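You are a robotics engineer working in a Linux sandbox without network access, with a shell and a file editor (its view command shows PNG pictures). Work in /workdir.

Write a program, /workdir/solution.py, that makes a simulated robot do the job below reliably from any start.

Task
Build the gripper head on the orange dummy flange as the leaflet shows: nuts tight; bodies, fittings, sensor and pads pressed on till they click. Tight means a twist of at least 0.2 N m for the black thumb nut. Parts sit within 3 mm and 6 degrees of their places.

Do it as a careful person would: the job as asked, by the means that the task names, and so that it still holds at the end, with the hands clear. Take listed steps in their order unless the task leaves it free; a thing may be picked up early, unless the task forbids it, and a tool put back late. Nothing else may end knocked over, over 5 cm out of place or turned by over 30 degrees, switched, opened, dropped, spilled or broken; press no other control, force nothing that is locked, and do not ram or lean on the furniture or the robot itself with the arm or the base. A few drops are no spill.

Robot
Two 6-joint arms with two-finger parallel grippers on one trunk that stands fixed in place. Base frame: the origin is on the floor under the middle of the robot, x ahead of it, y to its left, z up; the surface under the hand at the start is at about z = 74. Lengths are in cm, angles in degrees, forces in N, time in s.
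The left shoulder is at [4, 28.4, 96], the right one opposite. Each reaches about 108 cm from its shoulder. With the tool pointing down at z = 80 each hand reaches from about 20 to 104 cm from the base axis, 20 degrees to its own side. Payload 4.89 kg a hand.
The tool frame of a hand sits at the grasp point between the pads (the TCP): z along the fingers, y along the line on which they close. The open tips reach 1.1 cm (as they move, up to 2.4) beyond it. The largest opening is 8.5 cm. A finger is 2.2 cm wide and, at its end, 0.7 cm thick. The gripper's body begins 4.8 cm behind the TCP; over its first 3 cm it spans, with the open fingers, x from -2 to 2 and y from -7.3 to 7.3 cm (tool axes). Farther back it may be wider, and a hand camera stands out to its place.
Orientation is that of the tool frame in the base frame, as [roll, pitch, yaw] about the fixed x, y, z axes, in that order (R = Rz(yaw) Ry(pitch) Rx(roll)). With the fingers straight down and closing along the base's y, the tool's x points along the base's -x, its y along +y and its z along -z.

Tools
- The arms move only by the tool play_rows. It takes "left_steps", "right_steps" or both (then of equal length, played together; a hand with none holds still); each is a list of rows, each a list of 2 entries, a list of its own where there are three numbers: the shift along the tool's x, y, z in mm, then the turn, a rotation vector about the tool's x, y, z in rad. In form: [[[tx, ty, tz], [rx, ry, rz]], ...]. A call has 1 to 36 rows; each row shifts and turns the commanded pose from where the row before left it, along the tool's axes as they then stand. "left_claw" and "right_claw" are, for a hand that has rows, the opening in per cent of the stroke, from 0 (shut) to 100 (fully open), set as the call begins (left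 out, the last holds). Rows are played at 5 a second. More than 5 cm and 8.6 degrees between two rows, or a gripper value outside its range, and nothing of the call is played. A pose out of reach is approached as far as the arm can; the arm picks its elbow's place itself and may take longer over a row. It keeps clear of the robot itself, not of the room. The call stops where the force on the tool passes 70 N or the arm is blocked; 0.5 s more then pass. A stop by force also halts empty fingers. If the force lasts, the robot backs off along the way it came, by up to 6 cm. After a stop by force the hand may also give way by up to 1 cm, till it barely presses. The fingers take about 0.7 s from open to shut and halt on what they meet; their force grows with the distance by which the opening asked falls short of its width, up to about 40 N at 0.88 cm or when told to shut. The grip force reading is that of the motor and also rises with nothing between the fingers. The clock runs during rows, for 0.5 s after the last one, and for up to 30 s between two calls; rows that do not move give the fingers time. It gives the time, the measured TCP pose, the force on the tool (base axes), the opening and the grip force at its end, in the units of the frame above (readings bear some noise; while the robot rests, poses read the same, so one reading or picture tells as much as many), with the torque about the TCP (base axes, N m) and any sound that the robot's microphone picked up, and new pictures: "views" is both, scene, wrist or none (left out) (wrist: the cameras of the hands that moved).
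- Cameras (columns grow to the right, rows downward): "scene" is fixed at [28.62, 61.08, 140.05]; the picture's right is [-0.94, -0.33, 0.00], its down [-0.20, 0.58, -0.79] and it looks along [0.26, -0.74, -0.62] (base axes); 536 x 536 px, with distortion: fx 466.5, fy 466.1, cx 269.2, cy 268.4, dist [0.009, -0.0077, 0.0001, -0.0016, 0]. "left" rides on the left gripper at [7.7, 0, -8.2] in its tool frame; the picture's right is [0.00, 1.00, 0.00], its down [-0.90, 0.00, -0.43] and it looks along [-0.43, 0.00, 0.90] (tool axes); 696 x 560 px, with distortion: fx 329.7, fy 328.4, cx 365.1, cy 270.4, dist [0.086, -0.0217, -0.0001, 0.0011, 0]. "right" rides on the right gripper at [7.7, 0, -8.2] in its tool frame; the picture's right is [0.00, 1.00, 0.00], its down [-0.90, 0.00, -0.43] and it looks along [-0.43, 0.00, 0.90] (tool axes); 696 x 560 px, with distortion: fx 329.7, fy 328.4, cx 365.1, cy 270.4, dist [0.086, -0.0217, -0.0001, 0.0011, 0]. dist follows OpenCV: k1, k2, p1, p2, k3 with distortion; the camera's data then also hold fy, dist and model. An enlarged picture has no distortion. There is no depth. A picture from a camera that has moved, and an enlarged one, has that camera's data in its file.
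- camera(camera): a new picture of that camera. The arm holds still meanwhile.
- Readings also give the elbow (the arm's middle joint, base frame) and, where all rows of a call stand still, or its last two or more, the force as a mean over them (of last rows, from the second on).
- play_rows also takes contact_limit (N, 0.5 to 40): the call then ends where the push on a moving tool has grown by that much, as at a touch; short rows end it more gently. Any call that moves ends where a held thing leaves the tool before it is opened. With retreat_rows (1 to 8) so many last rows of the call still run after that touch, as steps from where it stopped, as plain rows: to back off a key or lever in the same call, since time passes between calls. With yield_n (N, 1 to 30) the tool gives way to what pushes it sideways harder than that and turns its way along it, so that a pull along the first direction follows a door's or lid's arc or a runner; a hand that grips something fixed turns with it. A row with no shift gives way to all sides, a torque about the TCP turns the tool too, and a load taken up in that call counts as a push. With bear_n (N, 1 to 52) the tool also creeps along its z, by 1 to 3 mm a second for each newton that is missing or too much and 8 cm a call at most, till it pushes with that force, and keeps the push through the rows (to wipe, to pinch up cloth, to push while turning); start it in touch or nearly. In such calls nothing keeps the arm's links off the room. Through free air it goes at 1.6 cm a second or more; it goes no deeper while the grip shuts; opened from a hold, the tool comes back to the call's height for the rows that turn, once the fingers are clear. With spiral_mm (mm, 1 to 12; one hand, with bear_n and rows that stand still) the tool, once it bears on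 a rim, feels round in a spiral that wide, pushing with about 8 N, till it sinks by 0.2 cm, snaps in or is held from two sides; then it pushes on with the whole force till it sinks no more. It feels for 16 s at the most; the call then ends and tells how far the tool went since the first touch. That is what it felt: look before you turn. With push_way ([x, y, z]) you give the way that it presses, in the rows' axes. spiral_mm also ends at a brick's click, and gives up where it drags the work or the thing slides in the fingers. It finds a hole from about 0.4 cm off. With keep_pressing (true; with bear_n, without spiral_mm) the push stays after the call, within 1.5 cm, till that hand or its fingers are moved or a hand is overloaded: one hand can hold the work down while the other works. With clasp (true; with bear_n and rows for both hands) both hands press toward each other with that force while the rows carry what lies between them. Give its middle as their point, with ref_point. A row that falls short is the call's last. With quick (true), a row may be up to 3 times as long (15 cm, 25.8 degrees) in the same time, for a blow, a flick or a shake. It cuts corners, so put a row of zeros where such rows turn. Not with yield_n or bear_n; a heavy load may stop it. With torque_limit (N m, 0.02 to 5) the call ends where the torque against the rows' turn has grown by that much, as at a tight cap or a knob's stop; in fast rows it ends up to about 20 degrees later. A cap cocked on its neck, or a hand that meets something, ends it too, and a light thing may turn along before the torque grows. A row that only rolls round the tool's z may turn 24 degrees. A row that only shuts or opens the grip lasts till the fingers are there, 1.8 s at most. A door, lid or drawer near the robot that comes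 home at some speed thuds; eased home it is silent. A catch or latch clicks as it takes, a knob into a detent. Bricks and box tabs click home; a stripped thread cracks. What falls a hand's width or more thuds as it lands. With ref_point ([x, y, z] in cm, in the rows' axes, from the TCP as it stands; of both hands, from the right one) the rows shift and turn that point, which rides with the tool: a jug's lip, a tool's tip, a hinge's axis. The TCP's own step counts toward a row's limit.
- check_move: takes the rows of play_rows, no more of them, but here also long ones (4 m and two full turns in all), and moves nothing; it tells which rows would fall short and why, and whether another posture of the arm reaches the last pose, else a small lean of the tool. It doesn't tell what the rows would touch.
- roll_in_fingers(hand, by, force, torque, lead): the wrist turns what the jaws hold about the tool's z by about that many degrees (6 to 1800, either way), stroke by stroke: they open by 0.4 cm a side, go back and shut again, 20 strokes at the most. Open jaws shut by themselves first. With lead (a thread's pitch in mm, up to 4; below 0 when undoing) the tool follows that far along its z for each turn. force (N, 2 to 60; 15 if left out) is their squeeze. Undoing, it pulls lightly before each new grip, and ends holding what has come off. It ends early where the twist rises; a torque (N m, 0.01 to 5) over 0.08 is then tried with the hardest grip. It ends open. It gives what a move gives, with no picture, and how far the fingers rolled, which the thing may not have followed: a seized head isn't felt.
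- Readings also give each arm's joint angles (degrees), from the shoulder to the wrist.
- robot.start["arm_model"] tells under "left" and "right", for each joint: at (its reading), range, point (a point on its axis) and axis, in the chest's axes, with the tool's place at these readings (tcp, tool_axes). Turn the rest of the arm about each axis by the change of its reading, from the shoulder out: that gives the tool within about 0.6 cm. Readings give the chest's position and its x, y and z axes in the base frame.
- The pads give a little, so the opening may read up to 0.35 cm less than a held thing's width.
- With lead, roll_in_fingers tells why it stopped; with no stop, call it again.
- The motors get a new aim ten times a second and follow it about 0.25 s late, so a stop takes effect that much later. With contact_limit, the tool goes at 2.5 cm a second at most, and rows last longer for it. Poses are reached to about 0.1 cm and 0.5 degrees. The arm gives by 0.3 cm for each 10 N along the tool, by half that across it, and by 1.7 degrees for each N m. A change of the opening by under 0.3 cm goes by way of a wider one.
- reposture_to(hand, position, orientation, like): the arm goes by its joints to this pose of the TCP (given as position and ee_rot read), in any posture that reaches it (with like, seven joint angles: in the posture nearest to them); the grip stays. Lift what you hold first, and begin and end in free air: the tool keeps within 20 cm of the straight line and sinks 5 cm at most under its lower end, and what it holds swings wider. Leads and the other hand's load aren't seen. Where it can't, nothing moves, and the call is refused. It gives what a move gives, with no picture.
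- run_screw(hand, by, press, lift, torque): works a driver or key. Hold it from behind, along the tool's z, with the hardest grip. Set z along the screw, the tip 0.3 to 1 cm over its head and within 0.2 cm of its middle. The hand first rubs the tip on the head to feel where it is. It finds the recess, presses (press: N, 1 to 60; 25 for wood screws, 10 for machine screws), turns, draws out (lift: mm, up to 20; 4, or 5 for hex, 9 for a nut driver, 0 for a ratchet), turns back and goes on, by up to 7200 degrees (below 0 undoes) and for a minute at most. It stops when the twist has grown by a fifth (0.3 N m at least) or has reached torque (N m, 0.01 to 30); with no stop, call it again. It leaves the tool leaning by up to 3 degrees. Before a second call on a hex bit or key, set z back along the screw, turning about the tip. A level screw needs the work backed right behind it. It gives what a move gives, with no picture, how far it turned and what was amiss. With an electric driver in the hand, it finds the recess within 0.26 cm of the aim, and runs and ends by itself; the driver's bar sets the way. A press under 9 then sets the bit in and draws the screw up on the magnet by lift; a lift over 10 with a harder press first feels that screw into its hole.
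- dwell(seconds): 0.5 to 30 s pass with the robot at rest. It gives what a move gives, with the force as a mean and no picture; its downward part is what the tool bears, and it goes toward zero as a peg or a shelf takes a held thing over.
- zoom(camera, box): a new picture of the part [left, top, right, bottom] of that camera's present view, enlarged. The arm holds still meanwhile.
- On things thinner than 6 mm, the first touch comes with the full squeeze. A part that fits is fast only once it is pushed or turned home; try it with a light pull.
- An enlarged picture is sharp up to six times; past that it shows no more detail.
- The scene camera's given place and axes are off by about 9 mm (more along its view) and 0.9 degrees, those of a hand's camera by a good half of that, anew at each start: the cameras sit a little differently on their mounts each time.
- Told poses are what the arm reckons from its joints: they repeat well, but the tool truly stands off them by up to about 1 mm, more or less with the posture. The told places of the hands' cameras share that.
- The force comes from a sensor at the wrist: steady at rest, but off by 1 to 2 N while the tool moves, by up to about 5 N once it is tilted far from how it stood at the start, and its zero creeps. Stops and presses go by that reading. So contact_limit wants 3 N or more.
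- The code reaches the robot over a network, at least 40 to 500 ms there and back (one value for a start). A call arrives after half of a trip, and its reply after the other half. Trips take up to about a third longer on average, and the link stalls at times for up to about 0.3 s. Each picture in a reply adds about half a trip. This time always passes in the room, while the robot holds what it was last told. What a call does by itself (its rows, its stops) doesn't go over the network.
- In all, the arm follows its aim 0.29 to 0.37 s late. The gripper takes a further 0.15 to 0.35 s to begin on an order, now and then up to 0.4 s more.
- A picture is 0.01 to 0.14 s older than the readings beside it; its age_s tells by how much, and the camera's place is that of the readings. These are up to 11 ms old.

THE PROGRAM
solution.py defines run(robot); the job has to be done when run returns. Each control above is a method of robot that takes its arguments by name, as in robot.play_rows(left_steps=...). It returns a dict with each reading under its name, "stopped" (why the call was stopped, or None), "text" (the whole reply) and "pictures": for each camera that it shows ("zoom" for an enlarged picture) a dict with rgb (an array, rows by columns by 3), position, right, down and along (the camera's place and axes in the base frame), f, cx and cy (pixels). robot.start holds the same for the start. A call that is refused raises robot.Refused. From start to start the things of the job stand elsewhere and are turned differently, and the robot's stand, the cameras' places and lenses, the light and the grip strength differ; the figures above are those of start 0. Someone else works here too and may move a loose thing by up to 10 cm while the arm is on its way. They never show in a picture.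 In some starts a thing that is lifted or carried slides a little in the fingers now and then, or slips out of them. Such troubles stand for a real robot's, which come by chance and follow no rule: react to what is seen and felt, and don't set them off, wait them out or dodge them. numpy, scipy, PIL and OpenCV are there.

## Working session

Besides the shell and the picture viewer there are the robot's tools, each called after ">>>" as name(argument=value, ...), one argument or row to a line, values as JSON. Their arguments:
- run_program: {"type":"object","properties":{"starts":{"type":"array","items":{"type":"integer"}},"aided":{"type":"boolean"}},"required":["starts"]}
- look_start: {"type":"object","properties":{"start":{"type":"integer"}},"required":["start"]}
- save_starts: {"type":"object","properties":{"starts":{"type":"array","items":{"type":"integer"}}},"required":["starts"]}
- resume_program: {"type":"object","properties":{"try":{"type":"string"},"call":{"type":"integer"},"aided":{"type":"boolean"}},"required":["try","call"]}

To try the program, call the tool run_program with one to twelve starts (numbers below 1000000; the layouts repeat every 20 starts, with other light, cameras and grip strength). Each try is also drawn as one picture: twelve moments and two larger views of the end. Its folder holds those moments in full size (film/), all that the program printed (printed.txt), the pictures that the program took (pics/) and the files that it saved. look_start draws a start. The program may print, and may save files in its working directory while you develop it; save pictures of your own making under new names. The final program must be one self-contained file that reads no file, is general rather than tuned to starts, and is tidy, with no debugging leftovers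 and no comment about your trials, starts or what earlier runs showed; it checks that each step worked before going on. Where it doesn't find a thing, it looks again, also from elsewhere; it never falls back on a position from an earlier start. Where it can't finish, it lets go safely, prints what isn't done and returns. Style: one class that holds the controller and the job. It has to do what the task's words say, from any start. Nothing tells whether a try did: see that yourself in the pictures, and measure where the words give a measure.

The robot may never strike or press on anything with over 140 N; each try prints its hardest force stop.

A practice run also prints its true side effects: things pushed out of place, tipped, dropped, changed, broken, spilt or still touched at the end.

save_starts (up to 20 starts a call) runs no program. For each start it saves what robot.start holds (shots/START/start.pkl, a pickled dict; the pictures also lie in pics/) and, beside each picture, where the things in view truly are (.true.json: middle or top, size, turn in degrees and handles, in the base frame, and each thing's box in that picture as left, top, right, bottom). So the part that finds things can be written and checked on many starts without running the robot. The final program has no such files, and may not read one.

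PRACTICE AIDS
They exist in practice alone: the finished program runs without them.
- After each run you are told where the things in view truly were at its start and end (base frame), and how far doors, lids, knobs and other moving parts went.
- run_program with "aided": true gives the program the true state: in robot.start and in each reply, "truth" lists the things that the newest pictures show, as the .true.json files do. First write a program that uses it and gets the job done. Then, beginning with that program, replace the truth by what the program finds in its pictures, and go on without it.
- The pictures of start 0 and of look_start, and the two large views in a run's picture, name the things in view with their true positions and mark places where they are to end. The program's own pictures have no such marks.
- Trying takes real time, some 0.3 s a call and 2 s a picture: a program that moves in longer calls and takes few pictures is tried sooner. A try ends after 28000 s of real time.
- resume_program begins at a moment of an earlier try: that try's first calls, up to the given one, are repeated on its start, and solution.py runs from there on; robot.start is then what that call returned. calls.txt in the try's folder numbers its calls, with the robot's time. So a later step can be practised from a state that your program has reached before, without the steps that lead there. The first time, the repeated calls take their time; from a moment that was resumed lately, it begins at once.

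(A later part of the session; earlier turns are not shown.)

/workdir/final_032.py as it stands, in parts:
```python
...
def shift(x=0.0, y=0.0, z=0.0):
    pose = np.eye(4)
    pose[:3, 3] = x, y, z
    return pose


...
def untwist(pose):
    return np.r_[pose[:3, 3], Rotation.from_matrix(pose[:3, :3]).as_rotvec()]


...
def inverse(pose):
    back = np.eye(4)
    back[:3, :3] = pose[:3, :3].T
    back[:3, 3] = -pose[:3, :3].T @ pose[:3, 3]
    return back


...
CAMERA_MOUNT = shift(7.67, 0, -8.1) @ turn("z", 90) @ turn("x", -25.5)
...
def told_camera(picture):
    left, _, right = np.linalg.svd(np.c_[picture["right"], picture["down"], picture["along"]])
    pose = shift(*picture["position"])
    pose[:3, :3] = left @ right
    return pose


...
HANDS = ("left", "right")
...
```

```bash
cd /workdir && cat src/60_job.py; cat t_254a.py
```

```text
    # ---- choosing a grip

    def rate(self, hand, poses, offsets, widths, things, slacks=(0.4, 0.2), away=raised):
        """For each tool pose in a part's frame, the best of the part's poses: the tool pose, opening and cost.

        The fingers, opened by one of the slacks, must be free to move away."""
        tools = (poses[:, None] @ offsets).reshape(-1, 4, 4)
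        widths = np.tile(widths, len(poses))
        slopes = np.degrees(np.arccos(np.clip(-tools[:, 2, 2], -1, 1)))
        posture = postures(self.arms[hand], tools)
        costs, openings = np.full(len(tools), np.inf), np.zeros(len(tools))
        for width in set(widths):
            index = np.flatnonzero(posture.reached & (widths == width) & (slopes < 63) & (abs(tools[:, 2, 1]) < 0.72))
            index = index[self.room(hand, tools[index], width, things) > 0.08] if len(index) else index
            for rank, slack in enumerate(slacks):
                if len(index):
                    path = np.concatenate([away(tools[index], length) for length in (0.6, 1.7, 3.2, 5, APPROACH)])
                    room = self.room(hand, path, width + 2 * slack, things).reshape(5, -1).min(axis=0)
                    opened = carried(tools[index], hand_balls(width + 2 * slack))
                    room = np.minimum(room, clearance(opened, things) + 0.1)
                    cost = 7 * rank + 40 * np.maximum(0.65 - room, 0) + 120 * np.maximum(0.3 - room, 0)
                    cost[room < 0.12] = np.inf
                    better = index[cost < costs[index]]
                    costs[index], openings[better] = np.minimum(costs[index], cost), width + 2 * slack
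                    index = index[cost > 7 * (rank + 1)]
        costs += 0.4 * slopes + 6 * (posture.spin / 150) ** 2 + 0.5 * np.maximum(np.abs(posture.bend - 87) - 55, 0)
        costs += 60 * np.repeat(poses[:, 2, 3] - poses[0, 2, 3], len(offsets))
        for failed in self.failed_grips:
            costs += 40 * (np.abs(tools - failed) * [3, 3, 3, 1] < 1).all(axis=(1, 2))
        best = costs.reshape(len(poses), -1).argmin(axis=0) * len(offsets) + np.arange(len(offsets))
        return Record(tools=tools[best], openings=openings[best], costs=costs[best])

    def ways_to_take(self, part, grips, things):
        """The grips by which either hand can take a part up from among the things, the best first."""
        tables = []
        for hand in self.flanges:
            take = self.rate(hand, alike(part.kind, part.pose), grips.approaches, grips.spans, things,
                             (0.9, 0.5, 0.25), drawn_back)
            table = Record(**vars(grips), takes=take.tools, openings=take.openings)
            table.hands = np.full(len(take.tools), hand)
            table.costs = grips.costs + take.costs + 4 * (hand != self.hand) + 30 * self.dead_ends[hand]
            tables.append(table)
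        ways = joined(tables)
        return some_of(ways, np.argsort(ways.costs)[:np.isfinite(ways.costs).sum()])

    def taking_cost(self, part, things):
        """How much speaks against the best way to take a part up from among the things."""
        return min(self.ways_to_take(part, grips_under(part.kind, 20), things).costs, default=np.inf)

    def plan_with(self, ways, part, goal):
        """Of the ways to take a part, the best one by which it can be put down in the goal's pose, or None."""
        things = self.things(part, *self.mounted) + [self.as_drawn(seat) for seat in self.mounted]
        drops = (0,) if goal.host or part.kind in SLENDER and not is_lying(goal.pose) else (0, 0.25, 0.6, 1.1)
        pose = self.as_drawn(goal).pose if goal.host else goal.pose
        poses = np.concatenate([shift(z=drop) @ alike(part.kind, pose) for drop in drops])
        best = None
        for first, hand in itertools.product(range(0, len(ways.costs), 60), self.flanges):
            some = some_of(ways, first + np.flatnonzero(ways.hands[first:first + 60] == hand))
            if len(some.costs) and (not best or best.cost > some.costs[0] + 8):
                put = self.rate(hand, poses, some.tools, some.widths, things)
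                costs = some.costs + 1.5 * put.costs
                k = costs.argmin()
                best = cheapest([best, Record(
                    part=part, goal=goal, hand=hand, cost=costs[k], grip=inverse(some.tools[k]), width=some.widths[k],
                    approach=some.approaches[k], span=some.spans[k], take=some.takes[k], opening=some.openings[k],
                    put=put.tools[k], release=put.openings[k])])
        return best

    def plan(self, part, seat, *left_out):
        """The best way to bring a part to a seat, or None."""
        for limit in (11, 22, MAKESHIFT):
            ways = self.ways_to_take(part, grips_under(part.kind, limit), self.things(part, *left_out))
            plan = self.plan_with(ways, part, seat)
            if plan and plan.cost < limit + 16:
                break
        return plan

    def free_places(self, part):
        """Ways in which a part could rest on the mat with room round it, the handiest place first."""
        grid = ground_grid(self.bench, (-21, 8, -32, 33), 2, 0).reshape(-1, 3)
        things = self.things(part)
        room = clearance(np.c_[grid + 0.5 * UP, np.zeros(len(grid))][:, None], things, 7)
        costs = 0.1 * np.linalg.norm(grid[:, :2] - [56, self.bench[1, 3] / 2], axis=1) - room
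        while np.isfinite(costs.min()):
            place = grid[costs.argmin()]
            costs[np.linalg.norm(grid - place, axis=1) < 7] = np.inf
            for rotation, period in RESTS[part.kind]:
                for yaw in range(0, period if period > 90 else 1, 45):
                    pose = resting(part.form, turn("z", yaw + heading(self.bench)) @ rotation, place)
                    goal = Record(kind=part.kind, form=part.form, pose=pose, depth=0.0, host=None)
                    if clearance(points_of(goal), things) > 1:
                        yield goal

    def detour(self, part):
        """The best way to bring a part to a place on the mat from which it is easier to put on."""
        seat, things = next(seat for seat in self.open_seats() if seat.kind == part.kind), self.things(part)
        ways, plans = self.ways_to_take(part, grips_of(part.kind), things), []
        if min(ways.costs, default=np.inf) > 60 or part.kind == "beam" and lean(part.pose) > 100:
            more = self.ways_to_take(part, askew_grips(part.kind), things)
            bests = [some_of(more, np.flatnonzero(more.widths == width)[:30]) for width in set(more.widths)]
            ways = joined([ways, *bests])
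        for place in itertools.islice(self.free_places(part), 60 if len(ways.costs) else 0):
            is_new = distance(place.pose, part.pose) > 5 or lean(inverse(place.pose) @ part.pose) > 40
            plan = self.plan_with(ways, part, place) if is_new else None
            if plan and (not plans or plan.cost < cheapest(plans).cost):
                onward = self.plan(place, seat, part)
                plan.cost += onward.cost if onward else 300 + 3 * lean(place.pose)
                plans.append(plan)
                if cheapest(plans).cost < ways.costs[0] + 45 + 10 * len(plans):
                    break
        return cheapest(plans)

    def gets_hemmed_in(self, part):
        """Whether a part would be hard to take once the parts before it are mounted, and is easier to take now."""
        last = max(k for k, seat in enumerate(self.seats) if seat.kind == part.kind)
        coming = self.seats[len(self.mounted):last]
        if not any(np.linalg.norm((middle_of(part) - middle_of(seat))[:2]) < 9 for seat in coming):
            return False
        later = self.taking_cost(part, self.things(part) + coming)
        return later > 40 and later > self.taking_cost(part, self.things(part)) + 15

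    def choose(self, seat):
        """What to do next for a seat: take a part straight there, or first to a better place, or clear its way."""
        parts = [part for part in self.loose if part.kind == seat.kind]
        parts = [part for part in parts if middle_of(part)[2] > MAT_LEVEL + DISC_TOP] or parts
        for other in self.loose:
            plan = other.kind != seat.kind and self.gets_hemmed_in(other) and self.detour(other)
            if plan:
                return plan
        plan = cheapest(self.plan(part, seat) for part in parts)
        if not plan or plan.cost > 100:
            plan = cheapest([plan, *map(self.detour, parts)])
        return plan or next(filter(None, map(self.clear_round, parts)), None)

    def clear_round(self, part):
        """The best way to lay aside a neighbour that keeps the fingers from a part, or None."""
        near = [other for other in self.loose if other is not part and clearance(points_of(other), [part], 9) < 5]
        if self.taking_cost(part, self.things(part, *near)) + 15 >= self.taking_cost(part, self.things(part)):
            return None
        near.sort(key=lambda other: (self.taking_cost(part, self.things(part, other)), distance(other.pose, part.pose)))
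        return next(filter(None, map(self.detour, near)), None)

    def plan_push(self, part, push):
        """The best way to hold the shut fingers for a push, or None.  The cost tells where it gets the part."""
        things, plans = self.things(part), []
        from_edge = -outside(TABLE_TOP, apply(inverse(self.bench), [middle_of(push.moved)]) * [1, 1, 0] - 4 * UP)[0]
        points = points_of(push.moved) + [0, 0, 0.1, 0]
        if from_edge < 3 or clearance(points, self.things(*self.loose) + self.on_bench(TABLE_TOP)) < -0.05:
            return None
        tilts = [(0, 0)] + [slope * turn("z", yaw)[:2, 0] for slope in (15, 28, 40, 54) for yaw in range(0, 360, 20)]
        turns = np.array([tool_pose([0, 0, 0], yaw, tilt) for yaw in range(-90, 270, 45) for tilt in tilts])
        turns = drawn_back(turns, tip_reach(0))
        heights = points_of(part)[:, 2]
        turns[:, 2, 3] += heights.min() - carried(turns, hand_balls(0))[:, :, 2].min(axis=1)
        overs = (0.2, 1.05) if np.ptp(heights) > 1.3 else (0.2,)
        starts = [(0, np.ptp(heights) + 0.2)] if push.on_top else itertools.product((1.2, 1.8, 2.8), overs)
        for hand, (back, over) in itertools.product(self.flanges, starts):
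            stops = [shift(*(push.point + along * push.way)[:2], over) for along in (-back, PUSH / 2 - 1, PUSH - 1)]
            tools = turns[postures(self.arms[hand], stops[0] @ turns).reached]
            for stop, length in ((0, 0), (1, 0), (2, 0), (0, 3), (0, APPROACH), (2, 3), (2, APPROACH)):
                if len(tools):
                    placed = drawn_back(stops[stop] @ tools, length)
                    tools = tools[self.room(hand, placed, 0, things + [part] * (stop == 0)) > 0.15]
            plans += [Record(part=part, hand=hand, start=stops[0] @ tool, end=stops[-1] @ tool, on_top=push.on_top,
                             cost=0.4 * (180 - lean(tool)) - back + 10 * over) for tool in tools]
        for plan, failed in itertools.product(plans, self.failed_grips):
            plan.cost += 60 * (distance(plan.start, failed) < 1.5)
        plan = cheapest(plans)
        if plan:
            handy = apply(self.bench, [-12, 0, 0])
            before, after = (np.linalg.norm(middle_of(one) - handy) for one in (part, push.moved))
            plan.cost += min(self.taking_cost(push.moved, things), 150 if after < max(before, 25) else np.inf)
            room = clearance(points, things)
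            plan.cost += 5 * after - 12 * room + 80 * (room < -0.05) + 50 * push.on_top
        return plan
from t_228 import *
Z=zooms('033_254'); b=shift(47,-12,MAT_LEVEL)
for a in (0,11,12):
    R=[zv(f) for f in Z[a:a+4]]; br,cr=calibrate(R,b,np.eye(4)); print(a,fm(br[:3,3]),round(heading(br),2),round(lean(br),2),[round(agreement([v],FLANGE,br).edges,2) for v in R],fm(untwist(cr)*[1,1,1,57.3,57.3,57.3]))
for k in range(20): v=zv(Z[k]); print(k,fm(v.tool[:3,3],1),round(heading(v.tool)),round(slope(v.tool)),v.focal,v.centre,v.valid.shape)
```

```bash
cd /workdir && cat src/70_mount.py
```

```text
    # ---- taking up and putting down

    def visit(self, part, hand, tool, gap):
        """Brings a hand over a part, which then no longer counts as lying there, and measures it from close by."""
        self.use(hand)
        self.failed_grips.append(tool)
        if not self.travel(drawn_back(tool, APPROACH), gap, settle=2):
            self.dead_ends[hand] += 1
            raise Setback("there is no way to the part")
        view = self.look(middle_of(part), part.form.radius + 3)
        self.forget(part)
        fits = [measure([view], part.kind, part.pose, self.things(), reach) for reach in (0.6, 0.8)]
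        seen = max(fits, key=lambda one: one.match.merit)
        NOTE("take", view, seen, part)
        unmoved = part.kind not in FLAT and seen.match.edges > 0.45 and distance(seen.pose, part.pose) < 0.25
        if not seen.sure and not unmoved:
            raise Setback("the part is not where it was")
        return settled(seen)

    def lift(self, length):
        """Takes the hand up or, where there is more room that way, back along its fingers."""
        stops = np.linspace(1, length, int(length))
        paths = [np.array([away(self.tool(), stop) for stop in stops]) for away in (raised, drawn_back)]
        rooms = [min(*self.room(self.hand, path, self.gap(), self.things(), self.load), 0.3) for path in paths]
        return self.follow(paths[np.argmax(rooms)], settle=1, contact_limit=20)

    def nudge(self, plan):
        """Slides a part that cannot be gripped a little way over the table."""
        self.visit(plan.part, plan.hand, plan.start, 3)
        self.play([STILL], 0)
        if self.glide(plan.start, 0.5, contact_limit=5) or distance(self.tool(), plan.start) < 0.3:
            if plan.on_top:
                self.glide(shift(z=-1) @ plan.start, 0.08, contact_limit=3)
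                self.glide(shift(z=-0.14) @ self.tool(), 0.07)
            self.glide(moved_to(plan.end, [*plan.end[:2, 3], self.tool()[2, 3]]), 0.4, contact_limit=8)
            self.glide(shift(*0.6 * unit((plan.start - plan.end)[:3, 3])) @ self.tool(), 0.4)
        self.lift(APPROACH)
        self.search(plan.end[:3, 3])

    def take(self, plan):
        """Grips a part and lifts it."""
        part = plan.part
        pose = self.visit(part, plan.hand, plan.take, plan.opening)
        tool = nearest_alike(part.kind, pose, plan.take @ inverse(plan.approach)) @ plan.approach
        self.glide(drawn_back(tool, APPROACH))
        if not self.glide(tool, 0.5, contact_limit=5) and distance(self.tool(), tool) > 0.3:
            raise Setback("the fingers met something")
        self.play([STILL], 0)
        if not min(plan.width, plan.span) - 0.5 < self.gap() < max(plan.width, plan.span) + 0.3:
            self.play([STILL], plan.opening)
            raise Setback("the fingers did not close on the part")
        grip = shift(*apply(inverse(self.tool()), tool[:3, 3]) * [1, 0, 1]) @ plan.grip
        self.load = Record(kind=part.kind, form=part.form, grip=grip, gripped=grip, width=plan.width)
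        lifted = self.lift(APPROACH)
        self.check_load()
        if not lifted and distance(self.tool(), tool) < 4:
            self.glide(tool, 0.5, contact_limit=5)
            self.let_go(plan.opening)
            raise Setback("the part is caught")
        self.failed_grips.pop()

    def check_load(self):
        if "left the tool" in (self.reply["stopped"] or ""):
            self.play([STILL] * 2, 0)
        if self.gap() < 0.3:
            self.load = None
            raise Setback("the part slipped out of the fingers")

    def carry(self, goal):
        arrived = self.travel(goal, settle=2)
        self.check_load()
        if not arrived:
            self.dead_ends[self.hand] += 1
            raise Setback("there is no way to carry the part")

    def aim(self, goal):
        """The tool pose, near the present one, that has the load in the goal's pose."""
        return nearest_alike(goal.kind, goal.pose, self.tool() @ self.load.grip) @ inverse(self.load.grip)

    def sight(self, goal, views):
        """Measures how the load lies in the fingers, and, from this view and the last, where its seat is."""
        load = self.load
        middle, entry = apply(self.tool() @ load.grip, load.form.middle), apply(goal.pose, [0, 0, goal.depth])
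        view = self.look((middle + entry) / 2, load.form.radius + 3)
        view.screens = [Record(form=hand_shape(load.width + 0.2), pose=view.tool)]
        held = find_held(view, load.kind, load.gripped)
        NOTE("slid" if hasattr(held, "slid") else "held", view, held, Record(pose=view.tool @ load.gripped))
        load.grip = inverse(view.tool) @ held.pose
        view.screens.append(held)
        views.append(view)
        if goal.host:
            host = goal.host
            expected = self.flanges[self.hand] @ host.place
            others = [thing for thing in self.things(host) if not thing.form is host.form is FLANGE]
            spread = [0.3, 0.3, 0.06, 0.3, 0.3, 2]
            found = fit(views[-2:], host.form, expected, spread, (0.3, 0.2, 0.12, 0.08, 0.06), others)
            NOTE("host", view, Record(kind=host.kind, form=host.form, pose=found, match=agreement([view], host.form, found, others)), Record(pose=expected))
            goal.pose, goal.seen_by = found @ inverse(host.place) @ goal.place, self.hand

    def hover(self, goal, views):
        """Brings the load just over its goal, looking until it is there."""
        for _ in range(4):
            self.sight(goal, views)
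            tool = self.aim(goal)
            above = shift(z=goal.depth + 0.4) @ tool
            if self.room(self.hand, np.array([above, tool]), self.load.width, self.things()).min() < -0.25:
                raise Setback("the part lies badly in the fingers")
            if is_near(self.tool(), above, 0.35, 2):
                break
            self.glide(above, 0.7, settle=1, contact_limit=6)
            self.check_load()
        return tool

    def lower(self, tool, depth):
        """Lowers the load to a tool pose till it touches, slowly at the rim.  Tells how much higher it stays."""
        heights = np.r_[depth + np.r_[0.35, 0.35, np.arange(0.25, -0.4, -0.08)], np.arange(depth - 0.5, -0.6, -0.2)]
        self.follow([shift(z=z) @ tool for z in heights], contact_limit=4)
        self.check_load()
        return self.measured()[2, 3] - tool[2, 3]

    def let_go(self, gap):
        self.play([STILL], gap)
        self.load = None
        self.lift(5)

    def set_down(self, plan):
        place = plan.goal
        place.pose = plan.put @ plan.grip
        self.carry(shift(z=2) @ plan.put)
        self.lower(self.hover(place, []) if plan.span == plan.width and place.kind not in FLAT else plan.put, 0)
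        self.let_go(plan.release)
        self.search(middle_of(place))

    # ---- putting a part on

    def clicks_due(self, *seats):
        """How many more catches have to be heard to take for the mounted parts and these to be fast."""
        return sum(seat.kind in CLICKING for seat in [*self.mounted, *seats]) - self.clicks

    def insert(self, seat):
        """Feels for the seat and presses the load in."""
        views, rims = [], []
        for along, across in PECKS:
            tool = self.hover(seat, views)
            self.goal = tool
            tool = shift(*(along * np.cross(UP, tool[:3, 1]) + across * tool[:3, 1])) @ tool
            rims.append(self.press(seat, tool) - seat.depth)
            if rims[-1] < -0.55:
                return
            if len(rims) > 1 and min(rims[-2:]) > 0.2:
                self.load.gripped = shift(*-min(rims[-2:]) * tool[2, :3]) @ self.load.grip
                rims.clear()
            self.glide(shift(z=seat.depth + 0.45 + max(rims[-1:] + [0])) @ tool, 0.3, settle=1)
            self.check_load()
        raise Setback("the part does not go in")

    def press(self, seat, tool):
        """Lowers the load and, if it enters the seat, presses harder step by step.  Tells how much higher it stays."""
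        clicks = self.clicks
        height = self.lower(tool, seat.depth)
        for force, entered in ((7, 0.1), (10, 0.55), (15, 0.55)):
            if seat.kind in CLICKING:
                home = self.clicks > clicks or height < -0.15
            else:
                home = height < (0.95 if seat.kind == "nut" else 0.25)
            if home or height > seat.depth - entered:
                break
            here, downs = moved_to(tool, self.measured()[:3, 3]), np.r_[0, np.arange(0, height + 0.8, 0.1)]
            self.follow([shift(z=-down) @ here for down in downs], contact_limit=force)
            self.check_load()
            height = self.measured()[2, 3] - tool[2, 3]
        return height

    def stroke(self, seat, degrees, pace, gap, torque):
        """Grips a nut afresh and turns it on.  Tells whether the twist rose to the torque."""
        def roll(total, step, sink):
            count = int(abs(total) / step) + 1
            return [np.array([0, 0, sink / count, 0, 0, np.radians(total / count)])] * count

        arm, width = self.arms[self.hand], HOLDS["nut"][0][0]
        tool = tool_pose(apply(seat.pose, [0, 0, 0.45 + tip_reach(width)]), tool_numbers(arm, self.tool())[3])
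        self.play([STILL], width + 0.9)
        if not is_near(self.tool(), tool, 0.4, 2):
            self.glide(tool, 0.5, contact_limit=8)
        back = roll(postures(arm, tool[None]).spin[0] - degrees / 2, 23, 0)
        self.play([untwist(inverse(self.tool()) @ tool)] + back)
        self.play([STILL], gap)
        if abs(self.gap() - width) > 0.3:
            raise Setback("the nut is not on its stud")
        return "torque" in self.play(roll(degrees, pace, NUT_LEAD * degrees / 360), torque_limit=torque)

    def reach_down(self, tools, gap, seat):
        """Brings a hand over the first of the tool poses at a seat that it has room for.  Returns that pose or None."""
        options = []
        for hand, flange in self.flanges.items():
            change = flange @ inverse(self.flanges[seat.seen_by])
            rooms = [self.room(hand, shift(z=z) @ change @ tools, gap, self.things(seat)) for z in (0, 5)]
            options += [(0.01 * rank + 0.2 * (hand != self.hand) - min(room, 0.6), hand, change, tools[rank])
                        for rank, room in enumerate(np.minimum(*rooms)) if room > -0.8]
        for _, hand, change, tool in sorted(options, key=lambda option: option[0]):
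            self.use(hand)
            if self.travel(shift(z=5) @ change @ tool, gap, settle=2):
                seat.pose, seat.seen_by = change @ seat.pose, hand
                return change @ tool
        return None

    def tighten(self, seat):
        """Runs a nut down with a light grip, then tightens it with the hardest, well past the twist that is asked."""
        if self.reach_down(tool_pose(apply(seat.pose, [0, 0, 3]))[None], 3.5, seat) is None:
            raise Setback("there is no way to the nut")
        any(self.stroke(seat, 316, 20, 2.1, 0.1) for _ in range(10))
        if not any(self.stroke(seat, 100, 3, 0, 0.24) for _ in range(5)):
            raise Setback("the nut does not get tight")
        self.stroke(seat, 50, 2, 0, 0.36)
        self.let_go(3.4)

    def push_home(self, seat, force):
        """Presses on a part that stands in its seat with the shut finger tips, if they can get there."""
        top = apply(seat.pose, [0, 0, seat.form.corners[:, 2].max()])
        tools = np.array([tool_pose(top, heading(seat.pose) + yaw, (0, -tilt)) @ shift(z=-tip_reach(0) - tilt / 80)
                          for tilt in (0, 8, 16, 24) for yaw in (-90, 0, 180, 90)])
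        tool = self.reach_down(tools, 0, seat)
        if tool is None:
            return
        if self.glide(shift(z=0.7) @ tool, 0.3, settle=1, contact_limit=force):
            self.glide(shift(z=-0.8) @ tool, 0.06, contact_limit=force)
        self.glide(shift(z=5) @ self.tool(), 1.0)
        self.play([STILL], 4)

    def height_in(self, seat, views, rises=(0,)):
        """How far above its place the views show a part in a seat, or None if they show none there."""
        others, spread, found = self.things(seat), [0.06, 0.06, 0.3, 1, 1, 3], []
        for rise in rises:
            pose = fit(views, seat.form, shift(z=rise) @ seat.pose, spread, (0.3, 0.2, 0.12, 0.08), others)
            match = agreement(views, seat.form, pose, others, 0.1 * (len(views) > 1))
            NOTE("done", views[-1], Record(kind=seat.kind, form=seat.form, pose=pose, match=match), seat)
            x, y, z = apply(inverse(seat.pose), pose[:3, 3])
            if min(match.edges, match.explained, match.colours + 0.15) > 0.5 and np.hypot(x, y) < 0.3:
                found.append((match.merit, z))
        return max(found)[1] if found else None

    def inspect(self, seat):
        """Looks at a seat from three sides for a part in it.  Gives its height as height_in does."""
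        views = self.views_round(middle_of(seat), 24, seat.form.radius + 3)
        return self.height_in(seat, views, np.arange(0, seat.depth - 0.3, 0.4))

    def is_down(self, seat):
        """Whether the part in a seat is seen to be right down."""
        height = self.height_in(seat, [self.look(middle_of(seat), seat.form.radius + 3)])
        if height is None or height > SEATED:
            height = self.inspect(seat)
        if height is None:
            raise Setback("the part does not sit in its place")
        return height < SEATED

    def make_fast(self, seat):
        """Finishes a part that stands in its seat, and counts it as mounted once it is seen and heard to be home."""
        if seat.kind == "nut":
            self.tighten(seat)
        for force in (6, 10, 14, None):
            if self.is_down(seat) and (self.clicks_due(seat) <= 0 or not force):
                self.mounted.append(seat)
                return
            if not force or seat.kind == "nut":
                raise Setback("the part does not go right down")
            self.push_home(seat, force)

    def uppermost(self):
        """The mounted parts that bear no other, the latest first."""
        hosts = [seat.host for seat in self.mounted]
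        return [seat for seat in self.mounted[::-1] if seat.kind != "plate" and not is_among(seat, hosts)]

    def close_catches(self):
        """Presses on one part after the other for as long as a catch was heard to let go and not to take again."""
        for seat in self.uppermost():
            if self.clicks_due() > 0 and seat.kind != "nut":
                self.push_home(seat, 10)
        self.unheard += max(self.clicks_due(), 0)
        self.clicks += self.clicks_due()

    def mount(self, plan):
        seat = plan.goal
        self.carry(shift(z=seat.depth + 3.6) @ plan.put)
        self.insert(seat)
        self.let_go(plan.release)
        self.goal = None
        self.make_fast(seat)

    # ---- the whole job

    def free_hand(self):
        """Lifts the working hand clear, and lays what it holds on the mat."""
        self.goal = None
        if not self.load and self.reply[f"{self.hand}_grip_force"] > 2 and self.gap() > 0.3:
            self.play([STILL], self.gap() + 0.8)
        self.lift(max(MAT_LEVEL + 11 - self.tool()[2, 3], 4))
        load = self.load
        if load:
            for place in self.free_places(load):
                poses = alike(load.kind, place.pose)
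                put = self.rate(self.hand, poses, inverse(load.grip)[None], [load.width], self.things())
                if self.gap() < 0.3:
                    break
                if np.isfinite(put.costs[0]) and self.travel(shift(z=4) @ put.tools[0]):
                    self.glide(shift(z=-1) @ put.tools[0], 0.2, contact_limit=4)
                    break
            self.let_go(self.gap() + 0.8)

    def recover(self, seat):
        """After a setback: empties the hand, and finds what is missing, be it in the seat."""
        self.free_hand()
        point = self.tool()[:3, 3]
        at_seat = np.linalg.norm(point[:2] - seat.pose[:2, 3]) < 4
        if not at_seat:
            self.search(point)
        if seat.kind in self.missing() and self.inspect(seat) is not None:
            self.make_fast(seat)
        elif at_seat:
            self.search(point)

    def advance(self, seat):
        """Does the next thing toward filling a seat."""
        plan = self.choose(seat)
        PLAN(seat, plan)
        if plan:
            self.take(plan)
            (self.mount if plan.goal is seat else self.set_down)(plan)
            return
        parts = [part for part in self.loose if part.kind == seat.kind]
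        plan = cheapest(self.plan_push(part, push) for part in parts for push in pushes(part))
        if not plan:
            raise Impasse("the part cannot be reached" if parts else "no such part is found")
        self.nudge(plan)

    def build(self, seat, step):
        """Brings a part to a seat and makes it fast there, making good what goes wrong on the way."""
        reason, impasses = "it took too many steps", 0
        self.dead_ends.clear()
        for _ in range(ATTEMPTS):
            try:
                step(seat)
                step = self.advance
            except Setback as setback:
                P("!!", setback)
                step, reason = self.recover, setback
                impasses += isinstance(setback, Impasse)
                if impasses > 3:
                    break
            if is_among(seat, self.mounted):
                return
        raise Setback(f"the {seat.kind} could not be put on: {reason}")

    def check_over(self):
        """Looks once more at the parts on top, and puts on again any that has come off."""
        for seat in self.uppermost():
            view = self.look_at(middle_of(seat), 22, seat.form.radius + 3, list(self.flanges))
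            height = self.height_in(seat, [view]) if view else None
            if height is None or height > SEATED:
                height = self.inspect(seat)
            if height is None or height > SEATED:
                self.mounted = [other for other in self.mounted if other is not seat]
                self.build(seat, self.recover if height is None else self.make_fast)

    def park(self):
        """Lets go of anything held and takes both hands clear."""
        if self.hand and self.rests:
            if self.load or self.tool()[2, 3] < MAT_LEVEL + 18:
                self.free_hand()
            for self.hand in (self.hand, HANDS[self.hand == "left"]):
                self.travel(self.rests[self.hand], STROKE)

    def run(self):
        try:
            self.find_bench()
            self.choose_rests()
            self.survey()
            if self.missing():
                self.search(apply(self.bench, [7, 0, 0]))
            for seat in self.seats:
                self.build(seat, self.advance)
                self.close_catches()
            self.check_over()
            self.close_catches()
        except Setback as setback:
            left = ", ".join(seat.kind for seat in self.open_seats())
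            print(f"Stopped because {setback}.  Not mounted: {left or 'nothing'}.")
        finally:
            self.park()
        if self.unheard:
            print(f"{self.unheard} of the parts sit in their places but were not heard to click.")
```

```bash
cd /workdir && grep -n "CAMERA_MOUNT" -r src | head -30; cat t_228.py | head -40; cat > t_mount.py <<'EOF'
import pickle,glob,sys
import numpy as np
from final_032 import *
for d in sorted(glob.glob('shots/*/start.pkl'),key=lambda s:int(s.split('/')[1])):
    s=pickle.load(open(d,'rb'))
    out=[]
    for h in HANDS:
        p=shift(*s[h+'_position']); p[:3,:3]=Rotation.from_euler('xyz',s[h+'_ee_rot'],degrees=True).as_matrix()
        m=inverse(p)@told_camera(s['pictures'][h])
        out.append((np.round(m[:3,3],2),np.round(untwist(inverse(CAMERA_MOUNT)@m)[3:]*57.3,2)))
    print(d.split('/')[1],out, s['chest position'])
EOF
python t_mount.py
```

```text
src/50_motion.py:122:            local = apply(inverse(self.tool() @ CAMERA_MOUNT @ self.corrections[self.hand]), point)
src/50_motion.py:131:        tool = self.commanded[hand] = told_camera(picture) @ inverse(CAMERA_MOUNT)
src/50_motion.py:242:        aim = shift(*(-CAMERA_MOUNT[:3, 3] - away * unit(np.array([-0.16, 0, 1]))))
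src/20_models.py:102:CAMERA_MOUNT = shift(7.67, 0, -8.1) @ turn("z", 90) @ turn("x", -25.5)
exec(open('dev.py').read())
def zooms(a):
    d=rdir(a); fs=sorted((int(os.path.basename(f).split('_')[0]),f) for f in glob.glob(d+'/pics/*_zoom.png'))
    return [f for n,f in fs]
def pic(f):
    j=json.load(open(f[:-3]+'json')); j['rgb']=cv2.imread(f)[...,::-1].copy(); return j
def zv(f,corr=np.eye(4),gap=8.5):
    p=pic(f); tool=told_camera(p)@inverse(CAMERA_MOUNT); v=view_of(p,corr,[Record(form=hand_shape(gap),pose=tool)]); v.tool=tool; return v
if __name__=='__main__':
    Z=zooms('030_228')
    b=shift(62,-22,MAT_LEVEL)
    R=[zv(f) for f in Z[:4]]; br,cr=calibrate(R,b,np.eye(4)); print(fm(br[:3,3]),heading(br),agreement(R,FLANGE,br).edges)
    Lf=[zv(f) for f in Z[11:15]]; bl,cl=calibrate(Lf,br,np.eye(4)); print(fm(bl[:3,3]),heading(bl),agreement(Lf,FLANGE,bl).edges)
    bench=shift(*(br+bl)[:2,3]/2,MAT_LEVEL)@turn('z',heading(br))
    V=[zv(f,cr) for f in Z[4:11]]+[zv(f,cl) for f in Z[15:20]]
    pickle.dump((bench,cr,cl),open('/tmp/228.pk','wb'))
    v=V[10]; p=project(v,np.array([48.9,16.2,MAT_LEVEL+.8])); print(p)
    x,y=np.rint(p).astype(int); c=v.rgb[y-5:y+5,x-5:x+5].reshape(-1,3).mean(0); print(c,np.log(c+12)[0]-np.log(c+12)[1:],tint(c,'brown'))
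    v=Lf[2]; x,y=np.rint(project(v,apply(bench,[0,7,1]))).astype(int); c=v.rgb[y-5:y+5,x-5:x+5].reshape(-1,3).mean(0); print('flange',c,np.log(c+12)[0]-np.log(c+12)[1:])
    x,y=np.rint(project(v,apply(bench,[1.5,0,DISC_TOP]))).astype(int); c=v.rgb[y-5:y+5,x-5:x+5].reshape(-1,3).mean(0); print('disc',c,np.log(c+12)[0]-np.log(c+12)[1:])
0 [(array([ 7.74, -0.02, -8.07]), array([-0.06, -0.06, -0.03])), (array([ 7.73,  0.02, -8.11]), array([-0.04, -0.08, -0.05]))] [0.01, 0.01, 95.98]
1 [(array([ 7.7 ,  0.03, -8.05]), array([-0.06, -0.07,  0.06])), (array([ 7.63,  0.04, -8.11]), array([ 0.  , -0.03,  0.06]))] [-0.01, -0.01, 96.0]
2 [(array([ 7.68,  0.03, -8.11]), array([-0.04,  0.02,  0.04])), (array([ 7.66,  0.03, -8.12]), array([-0.06,  0.05,  0.01]))] [-0.02, 0.01, 96.0]
3 [(array([ 7.65,  0.02, -8.11]), array([-0.02,  0.05, -0.04])), (array([ 7.67, -0.05, -8.11]), array([-0.06,  0.03, -0.07]))] [0.01, -0.01, 96.0]
4 [(array([ 7.66,  0.04, -8.09]), array([-0.01, -0.09,  0.06])), (array([ 7.64, -0.01, -8.1 ]), array([-0.01, -0.01,  0.04]))] [-0.01, 0.0, 95.99]
5 [(array([ 7.68, -0.01, -8.1 ]), array([ 0.14,  0.05, -0.02])), (array([ 7.61, -0.01, -8.1 ]), array([ 0.1 ,  0.05, -0.02]))] [-0.0, -0.0, 95.98]
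6 [(array([ 7.66,  0.03, -8.08]), array([-0.01, -0.18,  0.01])), (array([ 7.64, -0.02, -8.09]), array([-0.09, -0.14, -0.03]))] [0.02, 0.0, 96.0]
7 [(array([ 7.75,  0.01, -8.08]), array([-0.01, -0.01,  0.01])), (array([ 7.7 ,  0.07, -8.13]), array([ 0.02, -0.03, -0.02]))] [0.02, 0.01, 96.01]
8 [(array([ 7.67,  0.05, -8.11]), array([ 0.07,  0.11, -0.07])), (array([ 7.62,  0.  , -8.07]), array([ 0.04,  0.11, -0.03]))] [-0.03, -0.02, 96.01]
9 [(array([ 7.64,  0.02, -8.07]), array([-0.01, -0.1 ,  0.03])), (array([ 7.6 , -0.03, -8.12]), array([-0.02, -0.06, -0.04]))] [0.01, -0.0, 96.0]
10 [(array([ 7.65, -0.02, -8.06]), array([0.04, 0.12, 0.06])), (array([ 7.62, -0.03, -8.1 ]), array([0.12, 0.12, 0.07]))] [0.0, 0.02, 96.02]
11 [(array([ 7.76,  0.02, -8.07]), array([-0.03, -0.08, -0.04])), (array([ 7.68,  0.04, -8.1 ]), array([-0.02, -0.1 , -0.04]))] [0.0, -0.0, 96.0]
12 [(array([ 7.73, -0.04, -8.13]), array([0.01, 0.08, 0.  ])), (array([ 7.76,  0.02, -8.1 ]), array([ 0.01,  0.04, -0.01]))] [0.01, -0.01, 96.0]
13 [(array([ 7.68, -0.02, -8.07]), array([-0.01,  0.02,  0.03])), (array([ 7.76, -0.02, -8.08]), array([-0.02,  0.01, -0.03]))] [0.01, -0.02, 95.99]
14 [(array([ 7.72, -0.02, -8.09]), array([-0.03,  0.02, -0.04])), (array([ 7.72,  0.06, -8.1 ]), array([-0.09, -0.  , -0.01]))] [-0.0, -0.01, 95.99]
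15 [(array([ 7.67,  0.07, -8.07]), array([ 0.01, -0.06, -0.01])), (array([ 7.65,  0.01, -8.09]), array([-0.02, -0.01, -0.04]))] [0.0, -0.02, 96.02]
16 [(array([ 7.84,  0.03, -8.04]), array([0.06, 0.02, 0.02])), (array([ 7.62,  0.03, -7.98]), array([ 0.03,  0.06, -0.05]))] [0.0, -0.01, 95.99]
17 [(array([ 7.64, -0.01, -8.07]), array([ 0.02, -0.08, -0.02])), (array([ 7.64, -0.04, -8.11]), array([ 0.01, -0.05, -0.03]))] [-0.0, -0.01, 96.02]
18 [(array([ 7.73, -0.02, -8.04]), array([ 0.1 , -0.04, -0.07])), (array([ 7.75,  0.01, -8.11]), array([ 0.05, -0.05, -0.06]))] [0.02, 0.0, 96.01]
19 [(array([ 7.74,  0.02, -8.07]), array([-0.07,  0.  ,  0.04])), (array([ 7.7 ,  0.04, -8.12]), array([0.01, 0.01, 0.11]))] [0.0, -0.0, 95.99]
254 [(array([ 7.32,  0.06, -7.25]), array([ 0.1 , -0.03,  0.02])), (array([ 7.66,  0.06, -8.11]), array([ 0.04,  0.  , -0.  ]))] [-0.0, -0.0, 96.0]
256 [(array([ 7.62, -0.06, -8.05]), array([-0.01, -0.05, -0.02])), (array([ 7.69, -0.09, -8.11]), array([-0.02,  0.  , -0.08]))] [0.01, 0.0, 96.0]
```

>>> save_starts(
  starts=[1000,1001,1002,1003,1004,1005,1006,1007,1008,1009,1010,1011,1012,1013,1014,1015,1016,1017,1018,1019],
)

```text
shots/1000: start.pkl, pics/000_scene.true.json, pics/000_right.true.json, pics/000_left.true.json
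shots/1001: start.pkl, pics/000_scene.true.json, pics/000_right.true.json, pics/000_left.true.json
shots/1002: start.pkl, pics/000_scene.true.json, pics/000_right.true.json, pics/000_left.true.json
shots/1003: start.pkl, pics/000_scene.true.json, pics/000_right.true.json, pics/000_left.true.json
shots/1004: start.pkl, pics/000_scene.true.json, pics/000_right.true.json, pics/000_left.true.json
shots/1005: start.pkl, pics/000_scene.true.json, pics/000_right.true.json, pics/000_left.true.json
shots/1006: start.pkl, pics/000_scene.true.json, pics/000_right.true.json, pics/000_left.true.json
shots/1007: start.pkl, pics/000_scene.true.json, pics/000_right.true.json, pics/000_left.true.json
shots/1008: start.pkl, pics/000_scene.true.json, pics/000_right.true.json, pics/000_left.true.json
shots/1009: start.pkl, pics/000_scene.true.json, pics/000_right.true.json, pics/000_left.true.json
shots/1010: start.pkl, pics/000_scene.true.json, pics/000_right.true.json, pics/000_left.true.json
shots/1011: start.pkl, pics/000_scene.true.json, pics/000_right.true.json, pics/000_left.true.json
shots/1012: start.pkl, pics/000_scene.true.json, pics/000_right.true.json, pics/000_left.true.json
shots/1013: start.pkl, pics/000_scene.true.json, pics/000_right.true.json, pics/000_left.true.json
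shots/1014: start.pkl, pics/000_scene.true.json, pics/000_right.true.json, pics/000_left.true.json
shots/1015: start.pkl, pics/000_scene.true.json, pics/000_right.true.json, pics/000_left.true.json
shots/1016: start.pkl, pics/000_scene.true.json, pics/000_right.true.json, pics/000_left.true.json
shots/1017: start.pkl, pics/000_scene.true.json, pics/000_right.true.json, pics/000_left.true.json
shots/1018: start.pkl, pics/000_scene.true.json, pics/000_right.true.json, pics/000_left.true.json
shots/1019: start.pkl, pics/000_scene.true.json, pics/000_right.true.json, pics/000_left.true.json
```

>>> save_starts(
  starts=[1020,1021,1022,1023,1024,1025,1026,1027,1028,1029,1030,1031,1032,1033,1034,1035,1036,1037,1038,1039],
)

```text
shots/1020: start.pkl, pics/000_scene.true.json, pics/000_right.true.json, pics/000_left.true.json
shots/1021: start.pkl, pics/000_scene.true.json, pics/000_right.true.json, pics/000_left.true.json
shots/1022: start.pkl, pics/000_scene.true.json, pics/000_right.true.json, pics/000_left.true.json
shots/1023: start.pkl, pics/000_scene.true.json, pics/000_right.true.json, pics/000_left.true.json
shots/1024: start.pkl, pics/000_scene.true.json, pics/000_right.true.json, pics/000_left.true.json
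shots/1025: start.pkl, pics/000_scene.true.json, pics/000_right.true.json, pics/000_left.true.json
shots/1026: start.pkl, pics/000_scene.true.json, pics/000_right.true.json, pics/000_left.true.json
shots/1027: start.pkl, pics/000_scene.true.json, pics/000_right.true.json, pics/000_left.true.json
shots/1028: start.pkl, pics/000_scene.true.json, pics/000_right.true.json, pics/000_left.true.json
shots/1029: start.pkl, pics/000_scene.true.json, pics/000_right.true.json, pics/000_left.true.json
shots/1030: start.pkl, pics/000_scene.true.json, pics/000_right.true.json, pics/000_left.true.json
shots/1031: start.pkl, pics/000_scene.true.json, pics/000_right.true.json, pics/000_left.true.json
shots/1032: start.pkl, pics/000_scene.true.json, pics/000_right.true.json, pics/000_left.true.json
shots/1033: start.pkl, pics/000_scene.true.json, pics/000_right.true.json, pics/000_left.true.json
shots/1034: start.pkl, pics/000_scene.true.json, pics/000_right.true.json, pics/000_left.true.json
shots/1035: start.pkl, pics/000_scene.true.json, pics/000_right.true.json, pics/000_left.true.json
shots/1036: start.pkl, pics/000_scene.true.json, pics/000_right.true.json, pics/000_left.true.json
shots/1037: start.pkl, pics/000_scene.true.json, pics/000_right.true.json, pics/000_left.true.json
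shots/1038: start.pkl, pics/000_scene.true.json, pics/000_right.true.json, pics/000_left.true.json
shots/1039: start.pkl, pics/000_scene.true.json, pics/000_right.true.json, pics/000_left.true.json
```

>>> save_starts(
  starts=[1040,1041,1042,1043,1044,1045,1046,1047,1048,1049,1050,1051,1052,1053,1054,1055,1056,1057,1058,1059],
)

```text
shots/1040: start.pkl, pics/000_scene.true.json, pics/000_right.true.json, pics/000_left.true.json
shots/1041: start.pkl, pics/000_scene.true.json, pics/000_right.true.json, pics/000_left.true.json
shots/1042: start.pkl, pics/000_scene.true.json, pics/000_right.true.json, pics/000_left.true.json
shots/1043: start.pkl, pics/000_scene.true.json, pics/000_right.true.json, pics/000_left.true.json
shots/1044: start.pkl, pics/000_scene.true.json, pics/000_right.true.json, pics/000_left.true.json
shots/1045: start.pkl, pics/000_scene.true.json, pics/000_right.true.json, pics/000_left.true.json
shots/1046: start.pkl, pics/000_scene.true.json, pics/000_right.true.json, pics/000_left.true.json
shots/1047: start.pkl, pics/000_scene.true.json, pics/000_right.true.json, pics/000_left.true.json
shots/1048: start.pkl, pics/000_scene.true.json, pics/000_right.true.json, pics/000_left.true.json
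shots/1049: start.pkl, pics/000_scene.true.json, pics/000_right.true.json, pics/000_left.true.json
shots/1050: start.pkl, pics/000_scene.true.json, pics/000_right.true.json, pics/000_left.true.json
shots/1051: start.pkl, pics/000_scene.true.json, pics/000_right.true.json, pics/000_left.true.json
shots/1052: start.pkl, pics/000_scene.true.json, pics/000_right.true.json, pics/000_left.true.json
shots/1053: start.pkl, pics/000_scene.true.json, pics/000_right.true.json, pics/000_left.true.json
shots/1054: start.pkl, pics/000_scene.true.json, pics/000_right.true.json, pics/000_left.true.json
shots/1055: start.pkl, pics/000_scene.true.json, pics/000_right.true.json, pics/000_left.true.json
shots/1056: start.pkl, pics/000_scene.true.json, pics/000_right.true.json, pics/000_left.true.json
shots/1057: start.pkl, pics/000_scene.true.json, pics/000_right.true.json, pics/000_left.true.json
shots/1058: start.pkl, pics/000_scene.true.json, pics/000_right.true.json, pics/000_left.true.json
shots/1059: start.pkl, pics/000_scene.true.json, pics/000_right.true.json, pics/000_left.true.json
```

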